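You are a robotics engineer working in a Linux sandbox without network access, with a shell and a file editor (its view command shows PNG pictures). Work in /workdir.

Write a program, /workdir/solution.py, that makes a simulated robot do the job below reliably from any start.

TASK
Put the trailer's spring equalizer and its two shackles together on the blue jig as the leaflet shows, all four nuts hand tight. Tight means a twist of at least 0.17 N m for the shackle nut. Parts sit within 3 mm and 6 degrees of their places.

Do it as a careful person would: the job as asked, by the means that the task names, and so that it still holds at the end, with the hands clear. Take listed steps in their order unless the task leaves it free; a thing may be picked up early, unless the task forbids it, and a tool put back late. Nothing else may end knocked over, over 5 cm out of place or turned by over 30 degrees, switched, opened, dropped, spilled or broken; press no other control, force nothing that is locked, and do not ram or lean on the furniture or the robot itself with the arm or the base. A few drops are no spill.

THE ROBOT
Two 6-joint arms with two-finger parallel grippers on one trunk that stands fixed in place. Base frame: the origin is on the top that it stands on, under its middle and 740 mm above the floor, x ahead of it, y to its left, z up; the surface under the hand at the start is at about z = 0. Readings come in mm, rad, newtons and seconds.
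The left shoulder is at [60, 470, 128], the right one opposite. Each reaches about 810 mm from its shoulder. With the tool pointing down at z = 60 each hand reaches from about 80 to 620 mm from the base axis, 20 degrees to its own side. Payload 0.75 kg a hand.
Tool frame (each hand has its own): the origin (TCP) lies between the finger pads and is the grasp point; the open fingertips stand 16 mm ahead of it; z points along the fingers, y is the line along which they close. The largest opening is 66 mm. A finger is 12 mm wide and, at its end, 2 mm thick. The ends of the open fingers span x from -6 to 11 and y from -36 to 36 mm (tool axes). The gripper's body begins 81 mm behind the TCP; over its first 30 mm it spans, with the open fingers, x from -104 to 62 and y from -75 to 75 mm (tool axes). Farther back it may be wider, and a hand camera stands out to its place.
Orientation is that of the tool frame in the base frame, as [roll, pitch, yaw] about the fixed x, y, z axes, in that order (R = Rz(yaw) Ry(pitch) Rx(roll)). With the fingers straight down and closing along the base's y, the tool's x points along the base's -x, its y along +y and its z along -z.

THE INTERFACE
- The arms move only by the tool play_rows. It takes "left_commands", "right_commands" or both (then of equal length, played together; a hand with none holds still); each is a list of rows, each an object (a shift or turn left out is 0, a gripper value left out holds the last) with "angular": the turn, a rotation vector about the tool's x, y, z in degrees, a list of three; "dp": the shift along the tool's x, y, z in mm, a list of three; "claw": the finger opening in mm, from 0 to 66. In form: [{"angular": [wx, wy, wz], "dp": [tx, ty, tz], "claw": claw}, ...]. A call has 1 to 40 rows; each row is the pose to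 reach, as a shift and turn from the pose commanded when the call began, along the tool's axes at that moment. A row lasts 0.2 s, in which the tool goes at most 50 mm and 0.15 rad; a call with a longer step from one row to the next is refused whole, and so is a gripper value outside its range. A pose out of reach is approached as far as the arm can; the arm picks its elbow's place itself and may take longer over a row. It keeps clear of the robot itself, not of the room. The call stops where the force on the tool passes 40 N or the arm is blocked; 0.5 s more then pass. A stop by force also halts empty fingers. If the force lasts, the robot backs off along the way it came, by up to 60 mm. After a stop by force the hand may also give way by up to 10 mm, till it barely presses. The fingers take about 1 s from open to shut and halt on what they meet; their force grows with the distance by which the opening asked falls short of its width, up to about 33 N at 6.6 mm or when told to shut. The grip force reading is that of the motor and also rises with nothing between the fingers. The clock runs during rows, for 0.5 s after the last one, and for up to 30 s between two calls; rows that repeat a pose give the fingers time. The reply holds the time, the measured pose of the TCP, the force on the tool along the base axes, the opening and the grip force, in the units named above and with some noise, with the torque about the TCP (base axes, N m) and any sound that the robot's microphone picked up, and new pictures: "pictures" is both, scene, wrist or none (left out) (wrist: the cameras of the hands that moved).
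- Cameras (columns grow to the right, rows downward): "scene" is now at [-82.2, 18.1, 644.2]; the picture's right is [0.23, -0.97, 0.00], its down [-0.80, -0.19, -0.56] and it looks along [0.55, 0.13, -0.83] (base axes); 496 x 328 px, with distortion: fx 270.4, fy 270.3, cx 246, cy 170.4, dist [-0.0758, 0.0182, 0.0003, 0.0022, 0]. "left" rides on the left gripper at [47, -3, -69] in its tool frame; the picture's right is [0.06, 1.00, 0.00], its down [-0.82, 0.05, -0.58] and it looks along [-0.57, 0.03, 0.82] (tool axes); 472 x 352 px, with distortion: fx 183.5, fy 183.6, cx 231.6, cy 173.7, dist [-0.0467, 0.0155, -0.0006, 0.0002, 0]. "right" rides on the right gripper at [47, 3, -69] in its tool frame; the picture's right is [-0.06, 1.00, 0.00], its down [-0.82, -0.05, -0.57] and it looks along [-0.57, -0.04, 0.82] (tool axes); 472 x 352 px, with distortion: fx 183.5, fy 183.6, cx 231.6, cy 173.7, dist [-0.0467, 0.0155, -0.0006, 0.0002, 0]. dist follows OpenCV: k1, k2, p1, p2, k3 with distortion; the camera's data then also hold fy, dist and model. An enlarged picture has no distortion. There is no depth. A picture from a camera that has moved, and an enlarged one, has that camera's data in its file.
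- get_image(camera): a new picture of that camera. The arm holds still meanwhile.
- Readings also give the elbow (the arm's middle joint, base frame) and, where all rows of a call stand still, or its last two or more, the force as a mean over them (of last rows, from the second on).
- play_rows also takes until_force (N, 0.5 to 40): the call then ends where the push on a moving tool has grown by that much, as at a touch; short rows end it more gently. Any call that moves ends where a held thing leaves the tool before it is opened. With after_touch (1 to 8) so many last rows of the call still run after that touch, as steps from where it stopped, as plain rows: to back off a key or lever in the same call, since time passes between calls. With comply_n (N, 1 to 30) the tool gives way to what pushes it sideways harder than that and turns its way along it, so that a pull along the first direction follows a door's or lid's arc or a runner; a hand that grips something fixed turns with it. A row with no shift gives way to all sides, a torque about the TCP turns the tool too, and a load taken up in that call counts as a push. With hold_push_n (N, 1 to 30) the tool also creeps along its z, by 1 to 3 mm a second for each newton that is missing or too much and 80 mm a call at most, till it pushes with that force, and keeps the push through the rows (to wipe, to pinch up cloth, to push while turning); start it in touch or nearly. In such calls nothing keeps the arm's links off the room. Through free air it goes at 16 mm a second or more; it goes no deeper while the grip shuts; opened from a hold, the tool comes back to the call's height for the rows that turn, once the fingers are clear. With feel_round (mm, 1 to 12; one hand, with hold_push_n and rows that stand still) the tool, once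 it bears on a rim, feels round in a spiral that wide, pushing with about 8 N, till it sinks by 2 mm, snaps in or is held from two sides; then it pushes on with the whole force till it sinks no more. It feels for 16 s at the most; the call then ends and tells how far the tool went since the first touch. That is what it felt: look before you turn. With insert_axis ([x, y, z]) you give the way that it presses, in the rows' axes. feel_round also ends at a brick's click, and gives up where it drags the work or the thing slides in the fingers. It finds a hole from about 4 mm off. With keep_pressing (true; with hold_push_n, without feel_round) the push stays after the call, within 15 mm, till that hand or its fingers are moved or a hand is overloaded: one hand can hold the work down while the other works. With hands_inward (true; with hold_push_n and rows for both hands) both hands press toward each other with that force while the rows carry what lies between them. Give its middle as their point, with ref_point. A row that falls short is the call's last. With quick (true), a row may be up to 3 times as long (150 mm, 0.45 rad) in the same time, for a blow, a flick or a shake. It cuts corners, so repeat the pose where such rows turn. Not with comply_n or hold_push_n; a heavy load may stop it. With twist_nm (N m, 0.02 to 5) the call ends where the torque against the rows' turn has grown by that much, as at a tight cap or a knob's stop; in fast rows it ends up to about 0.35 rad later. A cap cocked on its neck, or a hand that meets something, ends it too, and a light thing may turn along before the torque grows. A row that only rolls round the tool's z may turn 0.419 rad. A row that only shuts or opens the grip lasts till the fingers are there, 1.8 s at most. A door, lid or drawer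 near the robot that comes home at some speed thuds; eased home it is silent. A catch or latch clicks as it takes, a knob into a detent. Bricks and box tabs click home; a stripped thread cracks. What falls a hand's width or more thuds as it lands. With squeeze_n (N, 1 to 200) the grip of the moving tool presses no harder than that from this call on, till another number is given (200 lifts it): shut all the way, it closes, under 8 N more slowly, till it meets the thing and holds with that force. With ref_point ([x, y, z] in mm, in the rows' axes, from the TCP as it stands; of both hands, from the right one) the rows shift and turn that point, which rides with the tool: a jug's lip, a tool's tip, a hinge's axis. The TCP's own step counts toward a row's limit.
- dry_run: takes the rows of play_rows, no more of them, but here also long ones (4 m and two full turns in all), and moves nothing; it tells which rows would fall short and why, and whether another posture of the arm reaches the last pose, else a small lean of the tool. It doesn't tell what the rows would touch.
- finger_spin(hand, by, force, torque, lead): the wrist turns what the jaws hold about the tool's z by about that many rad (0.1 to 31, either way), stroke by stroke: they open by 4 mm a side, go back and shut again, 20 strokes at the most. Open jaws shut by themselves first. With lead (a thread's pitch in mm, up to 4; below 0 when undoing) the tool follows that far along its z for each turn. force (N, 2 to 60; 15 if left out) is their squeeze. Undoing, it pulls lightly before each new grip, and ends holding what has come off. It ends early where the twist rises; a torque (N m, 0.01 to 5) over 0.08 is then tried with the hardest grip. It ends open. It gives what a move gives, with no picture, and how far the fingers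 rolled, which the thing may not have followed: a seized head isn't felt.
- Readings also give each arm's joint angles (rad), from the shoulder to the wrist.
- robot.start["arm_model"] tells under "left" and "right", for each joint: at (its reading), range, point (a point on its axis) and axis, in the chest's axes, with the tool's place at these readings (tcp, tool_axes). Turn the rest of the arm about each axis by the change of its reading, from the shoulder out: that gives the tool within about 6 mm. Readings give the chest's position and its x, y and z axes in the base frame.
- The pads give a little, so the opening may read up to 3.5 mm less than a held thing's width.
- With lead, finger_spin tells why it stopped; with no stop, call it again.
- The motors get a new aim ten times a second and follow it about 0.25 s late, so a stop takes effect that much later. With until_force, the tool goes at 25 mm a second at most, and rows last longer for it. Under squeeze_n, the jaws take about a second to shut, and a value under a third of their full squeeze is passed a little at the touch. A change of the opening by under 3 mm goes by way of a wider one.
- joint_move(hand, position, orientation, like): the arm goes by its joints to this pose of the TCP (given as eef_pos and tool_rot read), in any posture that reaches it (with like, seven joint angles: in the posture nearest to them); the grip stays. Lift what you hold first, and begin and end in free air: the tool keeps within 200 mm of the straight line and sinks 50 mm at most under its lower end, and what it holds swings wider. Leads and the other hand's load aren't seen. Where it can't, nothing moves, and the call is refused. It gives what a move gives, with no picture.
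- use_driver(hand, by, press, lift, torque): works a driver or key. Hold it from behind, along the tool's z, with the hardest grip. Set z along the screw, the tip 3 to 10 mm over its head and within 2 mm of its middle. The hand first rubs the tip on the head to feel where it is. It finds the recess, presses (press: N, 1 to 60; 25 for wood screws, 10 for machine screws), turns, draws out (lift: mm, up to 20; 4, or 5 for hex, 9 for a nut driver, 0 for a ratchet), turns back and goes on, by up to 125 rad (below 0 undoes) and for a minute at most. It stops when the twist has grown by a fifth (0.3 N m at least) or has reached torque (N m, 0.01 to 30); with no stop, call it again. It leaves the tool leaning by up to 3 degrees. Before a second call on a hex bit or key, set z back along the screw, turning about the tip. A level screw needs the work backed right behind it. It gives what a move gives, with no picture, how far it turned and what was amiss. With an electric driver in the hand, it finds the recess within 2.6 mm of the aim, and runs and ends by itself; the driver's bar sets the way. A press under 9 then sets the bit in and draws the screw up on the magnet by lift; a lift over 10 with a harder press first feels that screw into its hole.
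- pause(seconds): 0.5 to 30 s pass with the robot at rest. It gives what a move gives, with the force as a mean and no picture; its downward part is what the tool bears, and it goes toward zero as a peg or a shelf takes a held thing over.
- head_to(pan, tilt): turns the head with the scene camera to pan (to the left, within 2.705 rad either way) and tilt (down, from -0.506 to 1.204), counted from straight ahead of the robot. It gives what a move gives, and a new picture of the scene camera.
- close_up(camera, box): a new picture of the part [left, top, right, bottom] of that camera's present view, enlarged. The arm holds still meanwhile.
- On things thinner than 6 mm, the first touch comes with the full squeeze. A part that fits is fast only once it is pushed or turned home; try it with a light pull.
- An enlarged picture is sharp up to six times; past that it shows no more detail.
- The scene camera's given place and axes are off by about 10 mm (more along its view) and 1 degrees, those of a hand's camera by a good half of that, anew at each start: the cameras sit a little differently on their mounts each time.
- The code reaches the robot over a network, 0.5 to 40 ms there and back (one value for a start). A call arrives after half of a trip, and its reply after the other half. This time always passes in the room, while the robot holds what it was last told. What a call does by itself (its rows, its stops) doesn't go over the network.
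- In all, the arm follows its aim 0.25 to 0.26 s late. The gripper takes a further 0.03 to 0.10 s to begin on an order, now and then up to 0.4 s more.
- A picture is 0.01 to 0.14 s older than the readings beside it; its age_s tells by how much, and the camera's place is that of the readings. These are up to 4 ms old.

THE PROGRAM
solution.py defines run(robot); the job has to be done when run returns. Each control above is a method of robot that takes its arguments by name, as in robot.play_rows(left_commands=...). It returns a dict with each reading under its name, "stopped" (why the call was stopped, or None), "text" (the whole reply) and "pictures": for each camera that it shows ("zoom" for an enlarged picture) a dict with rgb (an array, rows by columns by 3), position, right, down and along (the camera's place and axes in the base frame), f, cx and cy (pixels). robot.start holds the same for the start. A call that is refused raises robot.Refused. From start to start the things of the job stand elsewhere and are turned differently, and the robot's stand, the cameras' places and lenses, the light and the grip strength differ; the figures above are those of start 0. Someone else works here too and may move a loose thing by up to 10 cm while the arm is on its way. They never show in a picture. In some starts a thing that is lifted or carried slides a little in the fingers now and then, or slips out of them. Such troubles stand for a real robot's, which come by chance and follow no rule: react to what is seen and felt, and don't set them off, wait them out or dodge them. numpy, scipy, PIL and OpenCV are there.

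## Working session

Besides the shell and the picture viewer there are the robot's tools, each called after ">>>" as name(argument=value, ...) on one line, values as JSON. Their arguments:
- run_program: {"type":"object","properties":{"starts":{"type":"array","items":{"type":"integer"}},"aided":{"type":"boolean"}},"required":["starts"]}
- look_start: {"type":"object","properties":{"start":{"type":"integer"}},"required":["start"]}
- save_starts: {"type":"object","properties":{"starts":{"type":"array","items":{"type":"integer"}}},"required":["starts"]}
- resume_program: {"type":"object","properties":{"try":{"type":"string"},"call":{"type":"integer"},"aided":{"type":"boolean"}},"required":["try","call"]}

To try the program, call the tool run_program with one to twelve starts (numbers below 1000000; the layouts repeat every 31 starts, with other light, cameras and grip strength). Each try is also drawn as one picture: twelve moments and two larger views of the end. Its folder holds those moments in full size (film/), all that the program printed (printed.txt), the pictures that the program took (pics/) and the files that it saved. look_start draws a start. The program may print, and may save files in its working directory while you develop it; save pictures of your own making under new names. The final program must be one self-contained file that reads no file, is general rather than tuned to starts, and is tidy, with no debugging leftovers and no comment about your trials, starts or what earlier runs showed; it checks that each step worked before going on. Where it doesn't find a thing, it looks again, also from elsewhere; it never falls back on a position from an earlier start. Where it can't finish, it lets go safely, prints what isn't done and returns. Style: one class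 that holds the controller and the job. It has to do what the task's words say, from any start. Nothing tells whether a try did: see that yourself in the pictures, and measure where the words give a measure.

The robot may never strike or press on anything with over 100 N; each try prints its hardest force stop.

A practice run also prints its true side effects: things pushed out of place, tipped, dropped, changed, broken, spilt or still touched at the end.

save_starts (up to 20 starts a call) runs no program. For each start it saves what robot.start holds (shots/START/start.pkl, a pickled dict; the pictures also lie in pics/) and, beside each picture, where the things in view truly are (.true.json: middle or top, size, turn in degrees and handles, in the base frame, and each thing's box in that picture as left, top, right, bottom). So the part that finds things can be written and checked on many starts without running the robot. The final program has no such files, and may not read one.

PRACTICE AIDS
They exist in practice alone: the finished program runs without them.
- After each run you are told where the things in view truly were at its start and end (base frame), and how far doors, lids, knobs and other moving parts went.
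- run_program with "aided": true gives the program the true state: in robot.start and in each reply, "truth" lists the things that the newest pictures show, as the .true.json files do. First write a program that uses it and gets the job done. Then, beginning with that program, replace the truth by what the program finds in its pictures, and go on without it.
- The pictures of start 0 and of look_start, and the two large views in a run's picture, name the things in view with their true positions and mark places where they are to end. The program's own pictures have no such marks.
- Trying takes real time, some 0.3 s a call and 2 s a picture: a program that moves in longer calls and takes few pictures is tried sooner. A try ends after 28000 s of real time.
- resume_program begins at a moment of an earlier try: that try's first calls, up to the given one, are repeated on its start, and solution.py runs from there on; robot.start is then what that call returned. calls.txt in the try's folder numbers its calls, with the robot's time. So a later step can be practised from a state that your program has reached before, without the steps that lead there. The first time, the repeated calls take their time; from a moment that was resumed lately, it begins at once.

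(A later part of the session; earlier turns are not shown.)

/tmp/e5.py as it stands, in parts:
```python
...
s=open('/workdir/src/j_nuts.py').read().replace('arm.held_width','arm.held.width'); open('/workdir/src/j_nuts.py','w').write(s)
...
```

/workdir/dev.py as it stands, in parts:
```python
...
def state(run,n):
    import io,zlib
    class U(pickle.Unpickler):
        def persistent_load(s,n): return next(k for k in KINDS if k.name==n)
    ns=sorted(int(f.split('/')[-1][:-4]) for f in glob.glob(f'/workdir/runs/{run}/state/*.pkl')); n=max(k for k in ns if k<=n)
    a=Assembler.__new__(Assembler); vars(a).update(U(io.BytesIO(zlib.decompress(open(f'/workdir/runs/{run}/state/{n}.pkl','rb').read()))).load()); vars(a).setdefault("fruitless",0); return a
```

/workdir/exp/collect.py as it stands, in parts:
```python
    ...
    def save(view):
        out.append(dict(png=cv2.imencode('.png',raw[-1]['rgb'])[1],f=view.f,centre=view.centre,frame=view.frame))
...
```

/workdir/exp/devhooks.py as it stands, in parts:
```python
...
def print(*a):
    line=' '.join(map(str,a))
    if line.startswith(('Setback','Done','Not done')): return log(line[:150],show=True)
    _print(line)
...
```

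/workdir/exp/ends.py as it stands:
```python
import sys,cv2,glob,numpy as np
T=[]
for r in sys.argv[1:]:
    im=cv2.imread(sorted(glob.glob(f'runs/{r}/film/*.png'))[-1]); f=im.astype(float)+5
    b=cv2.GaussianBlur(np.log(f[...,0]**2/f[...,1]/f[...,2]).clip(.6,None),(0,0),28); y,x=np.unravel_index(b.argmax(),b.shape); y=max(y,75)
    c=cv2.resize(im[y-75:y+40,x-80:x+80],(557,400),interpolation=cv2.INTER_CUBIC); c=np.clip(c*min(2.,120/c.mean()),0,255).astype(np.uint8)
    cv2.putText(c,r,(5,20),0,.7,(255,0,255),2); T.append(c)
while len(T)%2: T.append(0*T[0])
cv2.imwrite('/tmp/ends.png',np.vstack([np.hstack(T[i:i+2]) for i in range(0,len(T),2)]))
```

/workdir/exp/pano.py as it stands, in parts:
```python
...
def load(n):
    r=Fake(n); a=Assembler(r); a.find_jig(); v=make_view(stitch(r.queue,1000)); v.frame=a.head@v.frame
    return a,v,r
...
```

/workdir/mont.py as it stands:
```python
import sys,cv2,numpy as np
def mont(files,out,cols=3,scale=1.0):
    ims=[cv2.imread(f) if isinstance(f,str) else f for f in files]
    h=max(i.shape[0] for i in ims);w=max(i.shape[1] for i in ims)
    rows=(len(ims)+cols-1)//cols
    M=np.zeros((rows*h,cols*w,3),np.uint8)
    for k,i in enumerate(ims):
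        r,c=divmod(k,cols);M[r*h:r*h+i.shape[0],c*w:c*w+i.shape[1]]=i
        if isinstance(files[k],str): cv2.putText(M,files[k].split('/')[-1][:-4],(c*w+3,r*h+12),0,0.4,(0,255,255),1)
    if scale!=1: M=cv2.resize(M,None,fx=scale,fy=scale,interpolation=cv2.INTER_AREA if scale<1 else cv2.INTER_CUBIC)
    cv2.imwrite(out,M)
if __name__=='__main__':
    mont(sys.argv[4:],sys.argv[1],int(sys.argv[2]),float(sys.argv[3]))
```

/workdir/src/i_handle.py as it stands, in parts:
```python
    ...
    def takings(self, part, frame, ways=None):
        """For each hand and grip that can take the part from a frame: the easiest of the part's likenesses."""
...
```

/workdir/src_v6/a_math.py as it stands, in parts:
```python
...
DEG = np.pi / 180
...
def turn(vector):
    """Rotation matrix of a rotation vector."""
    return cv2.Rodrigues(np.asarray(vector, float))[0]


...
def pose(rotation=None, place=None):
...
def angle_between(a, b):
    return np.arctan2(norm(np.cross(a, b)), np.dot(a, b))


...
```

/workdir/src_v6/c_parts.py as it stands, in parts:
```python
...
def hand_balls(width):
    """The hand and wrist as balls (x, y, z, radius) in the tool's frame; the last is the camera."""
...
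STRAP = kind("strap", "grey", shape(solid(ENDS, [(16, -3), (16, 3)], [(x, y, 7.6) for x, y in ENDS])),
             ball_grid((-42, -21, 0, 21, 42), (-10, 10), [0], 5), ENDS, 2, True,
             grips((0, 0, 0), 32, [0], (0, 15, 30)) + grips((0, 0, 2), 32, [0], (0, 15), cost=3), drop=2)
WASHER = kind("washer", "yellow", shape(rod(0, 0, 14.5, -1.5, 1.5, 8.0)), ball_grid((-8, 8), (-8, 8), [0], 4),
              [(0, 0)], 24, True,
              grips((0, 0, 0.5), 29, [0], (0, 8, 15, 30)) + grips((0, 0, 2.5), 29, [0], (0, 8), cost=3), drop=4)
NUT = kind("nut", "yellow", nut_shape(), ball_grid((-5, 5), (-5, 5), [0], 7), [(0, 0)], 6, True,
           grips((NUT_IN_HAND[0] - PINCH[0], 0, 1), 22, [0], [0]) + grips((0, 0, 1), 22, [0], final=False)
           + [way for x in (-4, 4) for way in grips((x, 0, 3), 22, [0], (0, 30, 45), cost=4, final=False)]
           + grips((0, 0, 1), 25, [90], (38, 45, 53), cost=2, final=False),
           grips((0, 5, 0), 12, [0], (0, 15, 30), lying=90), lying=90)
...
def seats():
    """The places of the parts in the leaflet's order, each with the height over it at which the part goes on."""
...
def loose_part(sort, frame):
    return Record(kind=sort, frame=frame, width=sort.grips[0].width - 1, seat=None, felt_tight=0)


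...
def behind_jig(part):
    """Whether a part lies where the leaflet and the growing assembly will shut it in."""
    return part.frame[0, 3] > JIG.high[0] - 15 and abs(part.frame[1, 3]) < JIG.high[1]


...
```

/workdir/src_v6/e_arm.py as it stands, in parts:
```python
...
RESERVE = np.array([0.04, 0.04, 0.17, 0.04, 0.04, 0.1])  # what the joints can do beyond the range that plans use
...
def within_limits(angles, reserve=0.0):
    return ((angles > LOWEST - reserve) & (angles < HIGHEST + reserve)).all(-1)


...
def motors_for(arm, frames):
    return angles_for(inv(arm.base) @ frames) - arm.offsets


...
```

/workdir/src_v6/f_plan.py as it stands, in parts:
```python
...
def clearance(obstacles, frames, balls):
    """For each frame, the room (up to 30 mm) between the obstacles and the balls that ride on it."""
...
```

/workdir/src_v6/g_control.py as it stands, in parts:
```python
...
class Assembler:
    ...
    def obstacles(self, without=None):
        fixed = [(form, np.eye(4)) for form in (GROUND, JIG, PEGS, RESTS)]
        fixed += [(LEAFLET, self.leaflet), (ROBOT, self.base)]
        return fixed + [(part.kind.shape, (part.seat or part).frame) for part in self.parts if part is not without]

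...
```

>>> run_program(starts=[27,28,29,30])

```text
start 27: the program ran to its end; ended at 1601 s after 1080 calls; force stops 0; side effects: none; picture: runs/042_start27/film.png
truly, at the start (base frame, mm): black equalizer middle [332.0, 233.0, 31.0], turned 21.0 degrees; two bolt shackle link middle [90.0, 182.0, 47.0], turned 122.0 degrees; shackle strap middle [360.0, -160.0, 22.0], turned -90.0 degrees; two bolt shackle link middle [188.0, 32.0, 51.0], turned 1.0 degrees; shackle strap middle [360.0, -225.0, 22.0], turned -90.0 degrees; bronze bushing middle [206.0, 350.0, 31.0], turned 165.0 degrees; bronze bushing middle [230.0, 407.0, 31.0], turned 170.0 degrees; bronze bushing middle [271.0, 448.0, 11.0], turned 0.0 degrees; bronze bushing middle [336.0, 414.0, 31.0], turned 26.0 degrees; bronze bushing middle [126.0, 348.0, 31.0], turned -89.0 degrees; shackle washer middle [250.0, -150.0, 19.0], turned -90.0 degrees; shackle washer middle [250.0, -205.0, 19.0], turned -90.0 degrees; shackle washer middle [250.0, -260.0, 19.0], turned -90.0 degrees; shackle washer middle [250.0, -315.0, 19.0], turned -90.0 degrees; shackle nut middle [436.0, 23.0, 15.0], turned 124.0 degrees; shackle nut middle [288.0, -394.0, 11.0], turned 41.0 degrees
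truly, at the end (base frame, mm): black equalizer middle [335.0, 16.0, 56.0], turned -91.0 degrees; two bolt shackle link middle [283.0, 89.0, 61.0], turned 89.0 degrees; shackle strap middle [283.0, 89.0, 81.0], turned -90.0 degrees; two bolt shackle link middle [281.0, -57.0, 61.0], turned 89.0 degrees; shackle strap middle [282.0, -56.0, 81.0], turned -91.0 degrees; bronze bushing middle [248.0, -56.0, 56.0], turned -130.0 degrees; bronze bushing middle [315.0, 89.0, 56.0], turned 52.0 degrees; bronze bushing middle [314.0, -57.0, 56.0], turned -15.0 degrees; bronze bushing middle [250.0, 89.0, 56.0], turned -104.0 degrees; shackle washer middle [316.0, 88.0, 85.0], turned 63.0 degrees; shackle washer middle [250.0, 89.0, 85.0], turned 74.0 degrees; shackle nut middle [316.0, 89.0, 93.0], turned -19.0 degrees; shackle nut middle [250.0, 89.0, 93.0], turned -29.0 degrees; shackle nut middle [314.0, -57.0, 93.0], turned 108.0 degrees; shackle nut middle [248.0, -57.0, 93.0], turned 40.0 degrees
Setback: no nut can be gripped.
Setback: no nut can be gripped.
Setback: no nut can be gripped.
Setback: one nut is not to be found.
Setback: no nut can be gripped.
Setback: no nut can be gripped.
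Done: the equalizer and both shackles are together, and all four nuts are tight.

start 28: the program ran to its end; ended at 1291 s after 761 calls; force stops 0; side effects: none; picture: runs/042_start28/film.png
truly, at the start (base frame, mm): black equalizer middle [382.0, 357.0, 31.0], turned 93.0 degrees; two bolt shackle link middle [128.0, 27.0, 51.0], turned -38.0 degrees; shackle strap middle [360.0, -160.0, 22.0], turned -90.0 degrees; two bolt shackle link middle [-25.0, 264.0, 42.0], turned -144.0 degrees; shackle strap middle [360.0, -225.0, 22.0], turned -90.0 degrees; bronze bushing middle [130.0, 131.0, 31.0], turned 2.0 degrees; bronze bushing middle [285.0, 269.0, 31.0], turned -49.0 degrees; bronze bushing middle [-9.0, 125.0, 22.0], turned -57.0 degrees; bronze bushing middle [244.0, 168.0, 31.0], turned -103.0 degrees; bronze bushing middle [79.0, 244.0, 11.0], turned 91.0 degrees; shackle washer middle [250.0, -150.0, 19.0], turned -90.0 degrees; shackle washer middle [250.0, -205.0, 19.0], turned -90.0 degrees; shackle washer middle [250.0, -260.0, 19.0], turned -90.0 degrees; shackle washer middle [250.0, -315.0, 19.0], turned -90.0 degrees; shackle nut middle [192.0, -270.0, 15.0], turned 66.0 degrees; shackle nut middle [428.0, -110.0, 15.0], turned 44.0 degrees
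truly, at the end (base frame, mm): black equalizer middle [335.0, 15.0, 56.0], turned -91.0 degrees; two bolt shackle link middle [282.0, -58.0, 61.0], turned -91.0 degrees; shackle strap middle [283.0, 88.0, 81.0], turned -91.0 degrees; two bolt shackle link middle [283.0, 88.0, 61.0], turned -91.0 degrees; shackle strap middle [282.0, -58.0, 81.0], turned -91.0 degrees; bronze bushing middle [250.0, 88.0, 56.0], turned 92.0 degrees; bronze bushing middle [355.0, 15.0, 56.0], turned -51.0 degrees; bronze bushing middle [249.0, -58.0, 56.0], turned -117.0 degrees; shackle washer middle [315.0, -59.0, 85.0], turned -61.0 degrees; shackle washer middle [250.0, 89.0, 85.0], turned 60.0 degrees; shackle washer middle [316.0, 87.0, 85.0], turned 112.0 degrees; shackle nut middle [250.0, 88.0, 93.0], turned -144.0 degrees; shackle nut middle [316.0, 87.0, 93.0], turned -144.0 degrees; shackle nut middle [248.0, -57.0, 93.0], turned 94.0 degrees; shackle nut middle [314.0, -59.0, 93.0], turned -84.0 degrees
Setback: the right arm did not get there (out of reach).
Done: the equalizer and both shackles are together, and all four nuts are tight.

start 29: the program ran to its end; ended at 1559 s after 960 calls; force stops 20, the hardest at 40 N; side effects: none; picture: runs/042_start29/film.png
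truly, at the start (base frame, mm): black equalizer middle [398.0, 388.0, 31.0], turned 4.0 degrees; two bolt shackle link middle [285.0, 190.0, 51.0], turned -90.0 degrees; shackle strap middle [410.0, -160.0, 22.0], turned -90.0 degrees; two bolt shackle link middle [487.0, 208.0, 51.0], turned -178.0 degrees; shackle strap middle [410.0, -225.0, 22.0], turned -90.0 degrees; bronze bushing middle [149.0, 232.0, 22.0], turned -18.0 degrees; bronze bushing middle [181.0, 275.0, 31.0], turned -172.0 degrees; bronze bushing middle [311.0, 306.0, 31.0], turned 66.0 degrees; bronze bushing middle [126.0, 124.0, 22.0], turned 89.0 degrees; bronze bushing middle [194.0, 95.0, 31.0], turned -3.0 degrees; shackle washer middle [300.0, -150.0, 19.0], turned -90.0 degrees; shackle washer middle [300.0, -205.0, 19.0], turned -90.0 degrees; shackle washer middle [300.0, -260.0, 19.0], turned -90.0 degrees; shackle washer middle [300.0, -315.0, 19.0], turned -90.0 degrees; shackle nut middle [60.0, -57.0, 6.0], turned 31.0 degrees; shackle nut middle [194.0, -59.0, 15.0], turned 150.0 degrees
truly, at the end (base frame, mm): black equalizer middle [385.0, 14.0, 56.0], turned -90.0 degrees; two bolt shackle link middle [332.0, -58.0, 61.0], turned -92.0 degrees; shackle strap middle [332.0, 88.0, 81.0], turned 89.0 degrees; two bolt shackle link middle [333.0, 88.0, 61.0], turned 89.0 degrees; shackle strap middle [332.0, -57.0, 81.0], turned -92.0 degrees; bronze bushing middle [300.0, 90.0, 56.0], turned -85.0 degrees; bronze bushing middle [299.0, -57.0, 56.0], turned -19.0 degrees; shackle washer middle [365.0, 88.0, 85.0], turned 119.0 degrees; shackle washer middle [364.0, -59.0, 85.0], turned -120.0 degrees; shackle washer middle [300.0, 89.0, 85.0], turned 120.0 degrees;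 shackle nut middle [366.0, 88.0, 93.0], turned 100.0 degrees; shackle nut middle [365.0, -59.0, 93.0], turned -133.0 degrees; shackle nut middle [300.0, 89.0, 93.0], turned -149.0 degrees; shackle nut middle [299.0, -57.0, 93.0], turned -146.0 degrees
Setback: the bushing slipped out of the fingers.
Setback: the bushing slipped out of the fingers.
Setback: the left arm did not get there (stopped in row 8 (left hand): the held thing left the tool; the commanded pose is now the measured one).
Setback: the left arm did not get there (stopped in row 7 (left hand): the force on the tool passed its limit at 40 N (the readings are from after the stop); the commanded pose is now the measured one).
Setback: the left arm did not get there (stopped in row 5 (left hand): the force on the tool passed its limit at 40 N (the readings are from after the stop); the commanded pose is now the measured one).
Setback: the left arm did not get there (stopped in row 3 (left hand): the force on the tool passed its limit at 40 N (the readings are from after the stop); the commanded pose is now the measured one).
Setback: the left arm did not get there (stopped in row 3 (left hand): the force on the tool passed its limit at 40 N (the readings are from after the stop); the commanded pose is now the measured one).
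Setback: the left arm did not get there (stopped in row 3 (left hand): the force on the tool passed its limit at 40 N (the readings are from after the stop); the commanded pose is now the measured one).
Setback: the left arm did not get there (stopped in row 3 (left hand): the force on the tool passed its limit at 40 N (the readings are from after the stop); the commanded pose is now the measured one).
Setback: the left arm did not get there (stopped in row 9 (left hand): the held thing left the tool; the commanded pose is now the measured one).
Done: the equalizer and both shackles are together, and all four nuts are tight.

start 30: the program ran to its end; ended at 1427 s after 821 calls; force stops 0; side effects: none; picture: runs/042_start30/film.png
truly, at the start (base frame, mm): black equalizer middle [505.0, 331.0, 31.0], turned -50.0 degrees; two bolt shackle link middle [141.0, 321.0, 12.0], turned 9.0 degrees; shackle strap middle [460.0, -160.0, 22.0], turned -90.0 degrees; two bolt shackle link middle [282.0, 198.0, 51.0], turned 176.0 degrees; shackle strap middle [460.0, -225.0, 22.0], turned -90.0 degrees; bronze bushing middle [121.0, 148.0, 22.0], turned -135.0 degrees; bronze bushing middle [384.0, 404.0, 31.0], turned -22.0 degrees; bronze bushing middle [280.0, 412.0, 31.0], turned 149.0 degrees; bronze bushing middle [142.0, 99.0, 22.0], turned -146.0 degrees; bronze bushing middle [181.0, -24.0, 11.0], turned 90.0 degrees; shackle washer middle [350.0, -150.0, 19.0], turned -90.0 degrees; shackle washer middle [350.0, -205.0, 19.0], turned -90.0 degrees; shackle washer middle [350.0, -260.0, 19.0], turned -90.0 degrees; shackle washer middle [350.0, -315.0, 19.0], turned -90.0 degrees; shackle nut middle [146.0, -225.0, 6.0], turned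 37.0 degrees; shackle nut middle [272.0, 75.0, 15.0], turned 39.0 degrees
truly, at the end (base frame, mm): black equalizer middle [434.0, 14.0, 56.0], turned -90.0 degrees; two bolt shackle link middle [382.0, 88.0, 61.0], turned -91.0 degrees; shackle strap middle [382.0, 88.0, 81.0], turned 89.0 degrees; two bolt shackle link middle [380.0, -58.0, 61.0], turned 89.0 degrees; shackle strap middle [381.0, -58.0, 81.0], turned -91.0 degrees; bronze bushing middle [454.0, 15.0, 56.0], turned -50.0 degrees; bronze bushing middle [415.0, 88.0, 56.0], turned 115.0 degrees; bronze bushing middle [348.0, -57.0, 56.0], turned -174.0 degrees; bronze bushing middle [349.0, 89.0, 56.0], turned 48.0 degrees; shackle washer middle [415.0, 87.0, 85.0], turned 12.0 degrees; shackle washer middle [348.0, -57.0, 85.0], turned -62.0 degrees; shackle nut middle [348.0, -57.0, 93.0], turned 87.0 degrees; shackle nut middle [415.0, 88.0, 93.0], turned 93.0 degrees; shackle nut middle [349.0, 89.0, 93.0], turned 92.0 degrees; shackle nut middle [414.0, -59.0, 93.0], turned -82.0 degrees
Setback: the link is not where it was.
Done: the equalizer and both shackles are together, and all four nuts are tight.
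```

```bash
cd /workdir; python3 exp/ends.py 042_start27 042_start28 042_start29 042_start30; grep -E "pause" runs/042_start29/calls.txt | tr '\n' ';'; echo; grep -E "pause" runs/042_start27/calls.txt | tr '\n' ';'; echo;  grep -E "pause" runs/042_start28/calls.txt | tr '\n' ';'; cat > /tmp/m2.py <<'E'
import sys,glob,json
from PIL import Image, ImageDraw
run=sys.argv[1]; rs=[tuple(map(int,a.split('-'))) for a in sys.argv[2:]]
calls=[int(l.split()[0]) for l in open(f'/workdir/runs/{run}/calls.txt') if 'close_up' in l]
pics=sorted(glob.glob(f'/workdir/runs/{run}/pics/*_zoom.png'),key=lambda f:int(f.split('/')[-1].split('_')[0]))
ims=[]
for c,f in zip(calls,pics):
    if any(a<=c<=b for a,b in rs):
        im=Image.open(f).convert('RGB').resize((400,298)); p=json.load(open(f[:-3]+'json'))
        ImageDraw.Draw(im).text((5,5),f"{c} {p['position']}",fill=(255,0,255)); ims.append(im)
W=4; H=(len(ims)+W-1)//W
o=Image.new('RGB',(400*W,298*H))
for k,i in enumerate(ims): o.paste(i,(400*(k%W),298*(k//W)))
o.save('/tmp/m.png'); print(len(ims))
E
```

```text
125 222.1 s pause;226 395.6 s pause;282 475.2 s pause;317 525.5 s pause;332 541.8 s pause;342 553.8 s pause;346 558.1 s pause;348 560.8 s pause;358 572.9 s pause;420 669.7 s pause;
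669 1130.9 s pause;687 1144.1 s pause;702 1150.7 s pause;770 1213.5 s pause;840 1284.1 s pause;910 1353.6 s pause;
105 202.5 s pause;
```

View /tmp/ends.png

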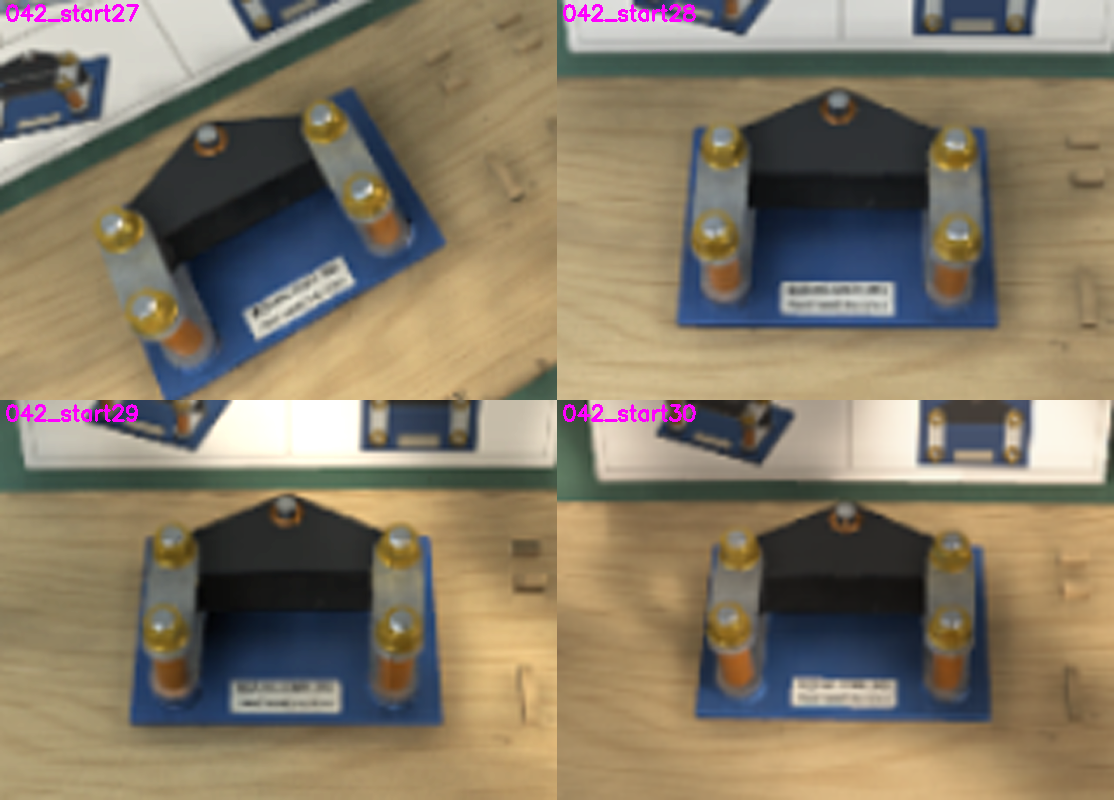

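```bash
cd /workdir && sed -n 297,470p runs/042_start29/calls.txt | awk '{printf "%s:%s:%s ",$1,$2,substr($4,1,2)}'; python3 /tmp/m2.py 042_start29 299-375 395-420 437-470; cp /tmp/m.png /tmp/m29.png; sed -n 655,672p runs/042_start27/calls.txt | awk '{printf "%s:%s:%s ",$1,$2,substr($4,1,2)}'; echo; sed -n 925,1000p runs/042_start27/calls.txt | awk '{printf "%s:%s:%s ",$1,$2,substr($4,1,2)}'; python3 /tmp/m2.py 042_start27 660-669 950-1000
```

```text
297:484.8:cl 298:484.9:cl 299:484.9:cl 300:484.9:cl 301:484.9:cl 302:503.1:pl 303:503.1:cl 304:505.3:pl 305:506.4:pl 306:507.8:pl 307:508.9:pl 308:509.6:pl 309:510.9:pl 310:511.6:pl 311:513.7:pl 312:513.7:cl 313:522.0:pl 314:522.0:cl 315:522.1:cl 316:524.0:pl 317:525.5:pa 318:527.1:pl 319:527.8:jo 320:529.0:pl 321:529.8:jo 322:531.2:pl 323:531.2:cl 324:531.3:cl 325:533.1:pl 326:533.9:jo 327:535.5:pl 328:536.3:jo 329:538.1:pl 330:538.9:jo 331:540.3:pl 332:541.8:pa 333:543.4:pl 334:544.1:jo 335:546.9:pl 336:547.6:jo 337:548.7:pl 338:549.4:jo 339:550.4:pl 340:551.2:jo 341:552.3:pl 342:553.8:pa 343:554.9:pl 344:555.6:jo 345:556.6:pl 346:558.1:pa 347:559.2:pl 348:560.8:pa 349:562.5:pl 350:563.2:jo 351:565.8:pl 352:566.6:jo 353:567.8:pl 354:568.6:jo 355:569.6:pl 356:570.3:jo 357:571.4:pl 358:572.9:pa 359:574.3:pl 360:575.0:jo 361:578.0:pl 362:578.8:jo 363:579.8:pl 364:580.5:jo 365:581.7:pl 366:582.4:jo 367:591.0:pl 368:593.1:pl 369:594.7:pl 370:596.2:pl 371:599.0:pl 372:600.0:he 373:600.0:cl 374:600.0:cl 375:600.1:cl 376:600.1:cl 377:600.1:cl 378:600.1:cl 379:600.1:cl 380:600.2:cl 381:600.2:cl 382:600.2:cl 383:600.2:cl 384:600.2:cl 385:600.3:cl 386:621.3:pl 387:621.3:cl 388:623.6:pl 389:625.1:pl 390:626.5:pl 391:627.6:pl 392:628.3:pl 393:629.0:pl 394:630.3:pl 395:631.0:pl 396:633.0:pl 397:633.0:cl 398:641.0:pl 399:641.1:cl 400:643.5:pl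 401:644.6:pl 402:645.3:pl 403:646.0:pl 404:647.3:pl 405:648.6:pl 406:652.9:pl 407:652.9:cl 408:655.0:pl 409:656.4:pl 410:657.5:pl 411:658.8:pl 412:659.9:pl 413:660.6:pl 414:661.4:pl 415:662.6:pl 416:663.3:pl 417:665.4:pl 418:665.5:cl 419:668.2:pl 420:669.7:pa 421:670.9:pl 422:672.5:pl 423:673.8:pl 424:674.5:jo 425:679.3:pl 426:680.3:he 427:680.4:cl 428:680.4:cl 429:680.4:cl 430:680.4:cl 431:680.4:cl 432:680.4:cl 433:680.5:cl 434:680.5:cl 435:680.5:cl 436:680.5:cl 437:680.5:cl 438:680.5:cl 439:680.6:cl 440:700.0:pl 441:700.0:cl 442:701.9:pl 443:703.4:pl 444:704.8:pl 445:705.9:pl 446:706.6:pl 447:707.3:pl 448:708.6:pl 449:709.3:pl 450:711.4:pl 451:711.4:cl 452:720.5:pl 453:721.3:pl 454:721.3:cl 455:721.4:cl 456:723.4:pl 457:725.2:pl 458:725.2:cl 459:727.6:pl 460:728.7:pl 461:729.8:pl 462:731.0:pl 463:732.1:pl 464:733.8:pl 465:734.8:pl 466:735.5:pl 467:735.5:cl 468:736.3:pl 469:737.0:pl 470:737.8:pl 25
655:1111.8:pl 656:1116.5:pl 657:1117.8:pl 658:1118.5:pl 659:1120.7:pl 660:1121.5:pl 661:1122.2:pl 662:1123.0:pl 663:1123.7:pl 664:1123.8:cl 665:1125.2:pl 666:1126.6:pl 667:1128.4:pl 668:1128.4:cl 669:1130.9:pa 670:1132.3:pl 671:1133.0:jo 672:1137.4:pl 
925:1361.8:cl 926:1361.8:cl 927:1366.0:he 928:1366.1:cl 929:1366.1:cl 930:1366.2:cl 931:1366.2:cl 932:1366.3:cl 933:1366.3:cl 934:1366.4:cl 935:1366.4:cl 936:1366.5:cl 937:1366.5:cl 938:1366.5:cl 939:1366.6:cl 940:1366.6:cl 941:1370.8:he 942:1370.9:cl 943:1370.9:cl 944:1371.0:cl 945:1371.0:cl 946:1371.0:cl 947:1371.1:cl 948:1371.1:cl 949:1371.2:cl 950:1371.2:cl 951:1371.2:cl 952:1371.3:cl 953:1371.3:cl 954:1371.4:cl 955:1378.1:pl 956:1378.2:cl 957:1381.8:pl 958:1381.8:cl 959:1384.3:pl 960:1384.4:cl 961:1388.5:pl 962:1388.5:cl 963:1391.0:pl 964:1391.0:cl 965:1394.4:pl 966:1394.4:cl 967:1399.3:pl 968:1404.9:pl 969:1404.9:cl 970:1409.0:pl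 971:1409.0:cl 972:1411.6:pl 973:1411.6:cl 974:1415.7:pl 975:1415.8:cl 976:1418.3:pl 977:1418.4:cl 978:1421.5:pl 979:1421.5:cl 980:1441.0:pl 981:1447.0:pl 982:1447.0:cl 983:1449.2:pl 984:1450.6:pl 985:1451.9:pl 986:1453.1:pl 987:1454.2:pl 988:1455.4:pl 989:1456.7:pl 990:1458.0:pl 991:1458.7:pl 992:1460.7:pl 993:1460.7:cl 994:1467.4:pl 995:1467.5:cl 996:1469.7:pl 997:1470.8:pl 998:1471.6:pl 999:1472.3:pl 1000:1473.6:pl 22
```

View /tmp/m29.png

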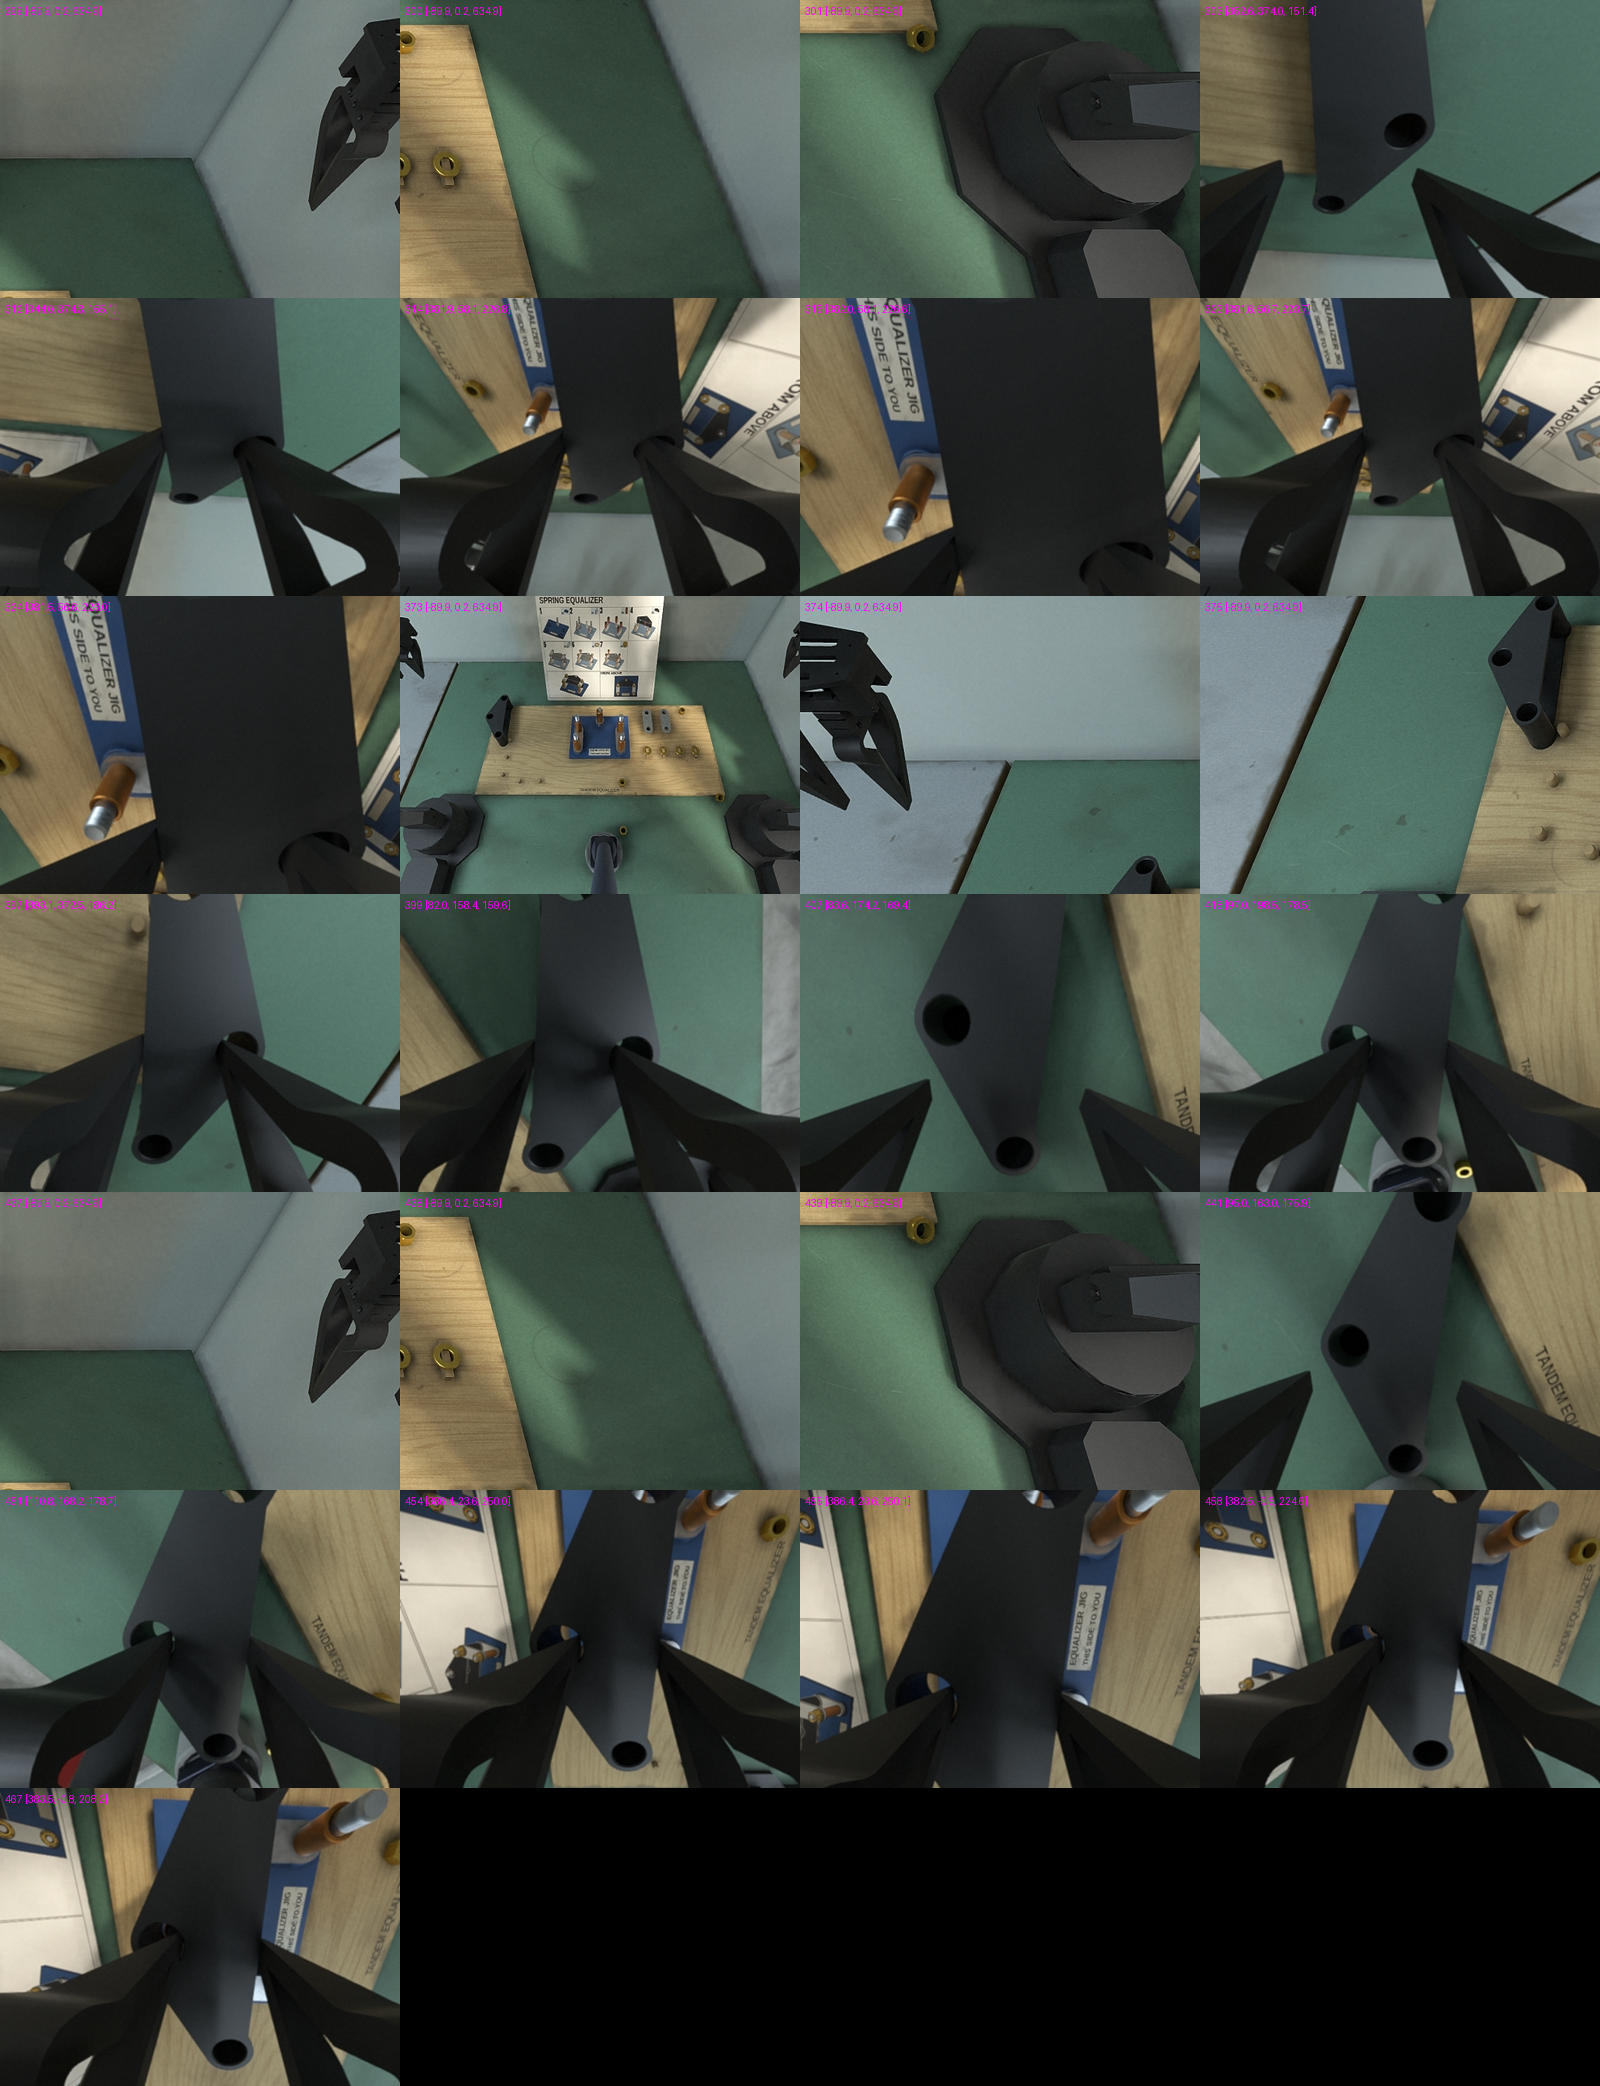

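View /tmp/m.png

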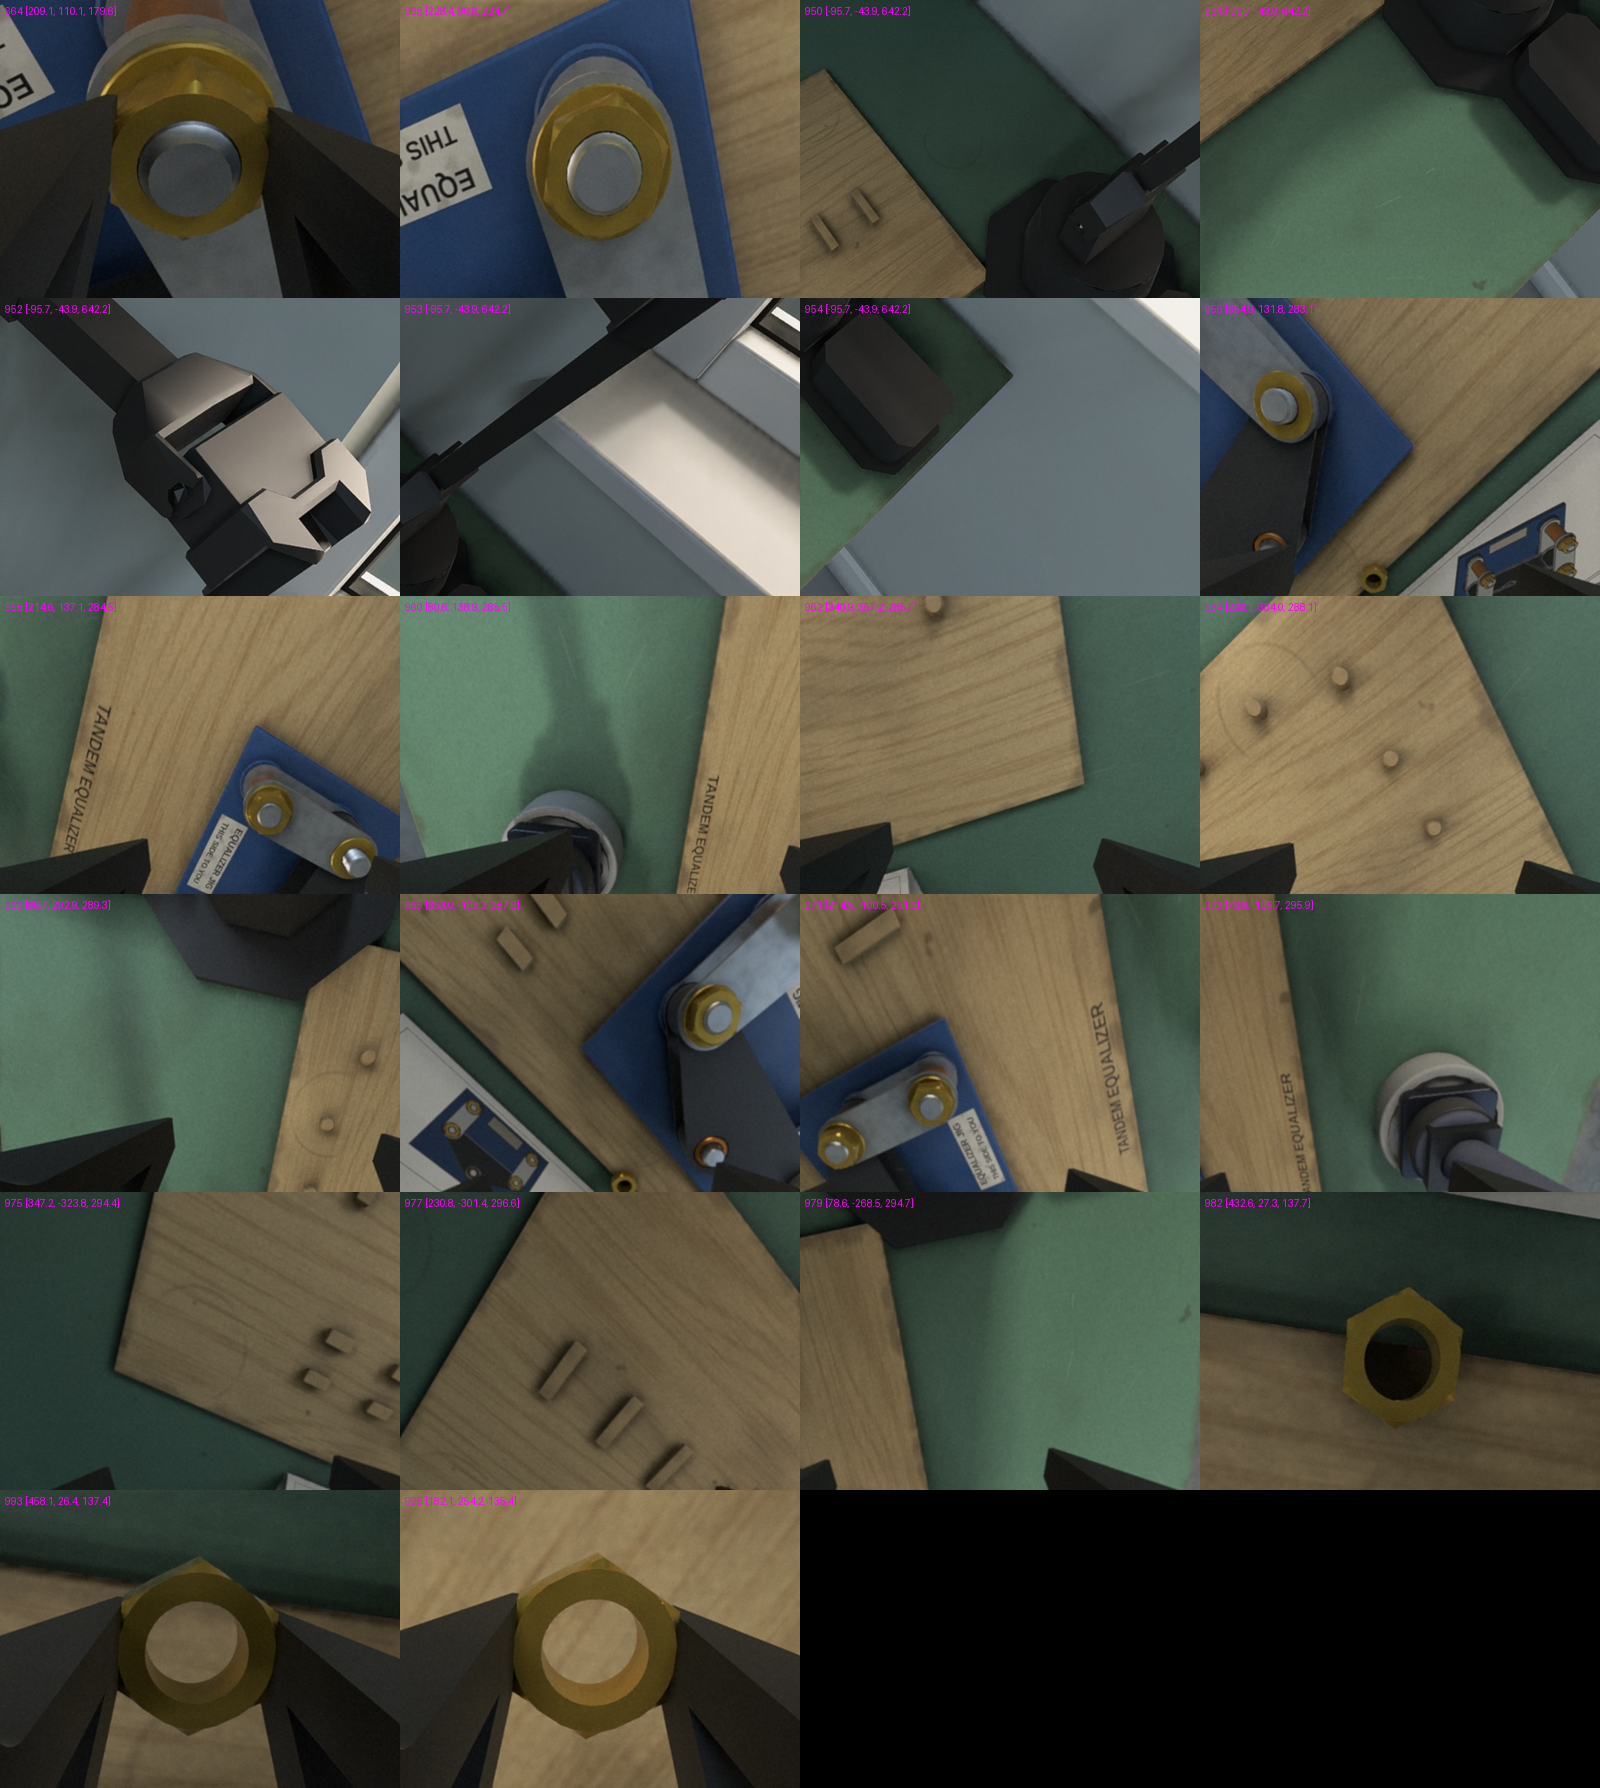

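```bash
cd /workdir && grep -n "def behind_jig" -A5 src/*.py; sed -n 1,110p runs/042_start27/calls.txt | awk '{printf "%s:%s ",$1,substr($4,1,2)}'; cat > /tmp/t.py <<'E'
from dev import *
a=state('040_start26',75); print(inv(a.base)[:3,3],a.leaflet[:3,3],[x.calibrated for x in a.arms])
a.parts=[p for p in a.parts if p.kind in (STRAP,WASHER)]
for lx in (0,-10,-20):
  a.leaflet=pose(None,(lx,0,0))
  for z in (15,6):
    nut=loose_part(NUT,pose(turn(Z*4*DEG),(131 if z==15 else 140,8,z))); print(behind_jig(nut),end=' ')
    for f in (0,6,8):
        a.fruitless=f; T=a.takings(nut,nut.frame); print(lx,z,f,[(t.arm.name[0],round(t.cost,1)) for t in T[:3]],end=' | ')
    print()
E
./py /tmp/t.py; grep -n "def find_leaflet" -A25 src/d_wsurvey.py
```

```text
src/c_parts.py:209:def behind_jig(part):
src/c_parts.py-210-    """Whether a part lies where the leaflet and the growing assembly will shut it in."""
src/c_parts.py-211-    return part.frame[0, 3] > JIG.high[0] - 15 and abs(part.frame[1, 3]) < JIG.high[1]
src/c_parts.py-212-
src/c_parts.py-213-
src/c_parts.py-214-def misfit(part, frame):
1:pl 2:jo 3:pl 4:jo 5:he 6:cl 7:cl 8:he 9:cl 10:cl 11:cl 12:cl 13:cl 14:cl 15:cl 16:cl 17:cl 18:cl 19:cl 20:cl 21:cl 22:pl 23:cl 24:cl 25:pl 26:cl 27:pl 28:cl 29:pl 30:cl 31:pl 32:cl 33:pl 34:cl 35:pl 36:pl 37:cl 38:cl 39:pl 40:cl 41:pl 42:cl 43:pl 44:cl 45:pl 46:cl 47:pl 48:cl 49:pl 50:pl 51:cl 52:pl 53:pl 54:pl 55:pl 56:pl 57:pl 58:pl 59:pl 60:pl 61:cl 62:pl 63:cl 64:pl 65:pl 66:pl 67:pl 68:pl 69:pl 70:pl 71:cl 72:pl 73:pl 74:pl 75:pl 76:pl 77:pl 78:pl 79:pl 80:pl 81:cl 82:pl 83:cl 84:pl 85:pl 86:pl 87:pl 88:pl 89:pl 90:pl 91:cl 92:pl 93:pl 94:pl 95:pl 96:pl 97:pl 98:pl 99:cl 100:pl 101:cl 102:cl 103:pl 104:pl 105:pl 106:pl 107:cl 108:pl 109:pl 110:pl [304.12  17.02   0.43] [ 0. -2.  0.] [True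, True]
True 0 15 0 [] | 0 15 6 [('l', np.float64(10.4)), ('l', np.float64(11.8)), ('r', np.float64(14.5))] | 0 15 8 [('l', np.float64(10.4)), ('l', np.float64(11.8)), ('r', np.float64(14.5))] | 
True 0 6 0 [] | 0 6 6 [] | 0 6 8 [] | 
True -10 15 0 [] | -10 15 6 [] | -10 15 8 [] | 
True -10 6 0 [] | -10 6 6 [] | -10 6 8 [] | 
True -20 15 0 [] | -20 15 6 [] | -20 15 8 [] | 
True -20 6 0 [] | -20 6 6 [] | -20 6 8 [] | 
29:def find_leaflet(view):
30-    """The frame of the leaflet: where the ground behind the board looks bright over its whole width."""
31-    places = ball_grid(range(172, 200, 4), range(-400, 401, 2), [0], 0)[:, :3].reshape(7, -1, 3)
32-    bright = np.log(np.median(sample(view.rgb, project(view, places))[..., 0], axis=0) + 30)
33-    sums = np.convolve(bright, np.ones(213), "same")
34-    return pose(None, places[0, sums.argmax()] * Y)
35-
36-
37-def silhouette(view, form, frame):
38-    """The pixels that a shape covers: a small mask and its top left corner in the view."""
39-    rims = [cv2.convexHull(project(view, apply(frame, body.edges[:, :3])).astype(np.float32)) for body in form.solids]
40-    corners = np.concatenate(rims)[:, 0].clip(-300, view.size + 300)
41-    low = np.floor(corners.min(0)).astype(int)
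42-    mask = np.zeros(np.ceil(corners.max(0) - low + 1).astype(int)[::-1], np.float32)
43-    for rim in rims:
44-        cv2.fillConvexPoly(mask, np.round((rim - low) * 8).astype(np.int32), 1, shift=3)
45-    return mask, low
46-
47-
48-def covered(view, things, margin):
49-    """The pixels that shapes cover, with a margin in pixels."""
50-    canvas = np.zeros(view.size[::-1], np.float32)
51-    for form, frame, *_ in things:
52-        mask, low = silhouette(view, form, frame)
53-        canvas += cv2.warpAffine(mask, np.c_[np.eye(2), low], canvas.shape[::-1], flags=cv2.INTER_NEAREST)
54-    return cv2.dilate(canvas, np.ones((2 * margin + 1,) * 2)) > 0
```

```bash
cd /workdir && cat > /tmp/t.py <<'E'
from dev import *
a=state('040_start26',75)
for full in (0,1):
  a.parts=[Record(kind=s.kind,frame=s.frame,seat=s) for s in a.seats[:-1]]*full
  for P in ((120,8,15),(131,8,15),(147,8,6),(147,-100,6),(147,-170,6)):
    o=[]
    for yaw in (0,15,30):
      nut=loose_part(NUT,pose(turn(Z*yaw*DEG),P)); best=(-99,)
      for arm,g in product(a.arms,NUT.grips):
        tools=nut.frame@NUT.symmetries@g.frame
        ok=within_limits(np.array([motors_for(arm,tools),motors_for(arm,pose(None,Z*45)@tools)]),RESERVE/2).all(0)&(tools[:,2,2]<-.55)
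        for t in tools[ok]:
            r=[clearance([ob],t,hand_balls(round(g.width+8))) for ob in a.obstacles()]
            if min(r)>best[0]: best=(round(float(min(r)),1),int(np.argmin(r)),round(angle_between(t[:3,2],-Z)/DEG))
      o.append(best)
    print(full,P,o)
E
./py /tmp/t.py
```

```text
0 (120, 8, 15) [(5.6, 0, 45), (6.0, 1, 30), (4.8, 0, 15)]
0 (131, 8, 15) [(2.6, 4, 45), (3.7, 0, 38), (4.3, 4, 15)]
0 (147, 8, 6) [(-4.7, 1, 30), (-2.2, 1, 30), (-6.9, 1, 30)]
0 (147, -100, 6) [(2.6, 4, 38), (1.2, 0, 30), (2.6, 4, 38)]
0 (147, -170, 6) [(2.6, 4, 38), (1.2, 0, 30), (2.6, 4, 38)]
1 (120, 8, 15) [(4.8, 0, 15), (2.3, 21, 15), (-4.4, 4, 0)]
1 (131, 8, 15) [(1.0, 4, 15), (1.8, 4, 15), (-0.9, 1, 30)]
1 (147, 8, 6) [(-12.3, 13, 30), (-6.6, 1, 30), (-6.9, 1, 30)]
1 (147, -100, 6) [(1.5, 4, 30), (-0.2, 13, 30), (-1.0, 15, 38)]
1 (147, -170, 6) [(2.6, 4, 38), (1.2, 0, 30), (2.6, 4, 38)]
```

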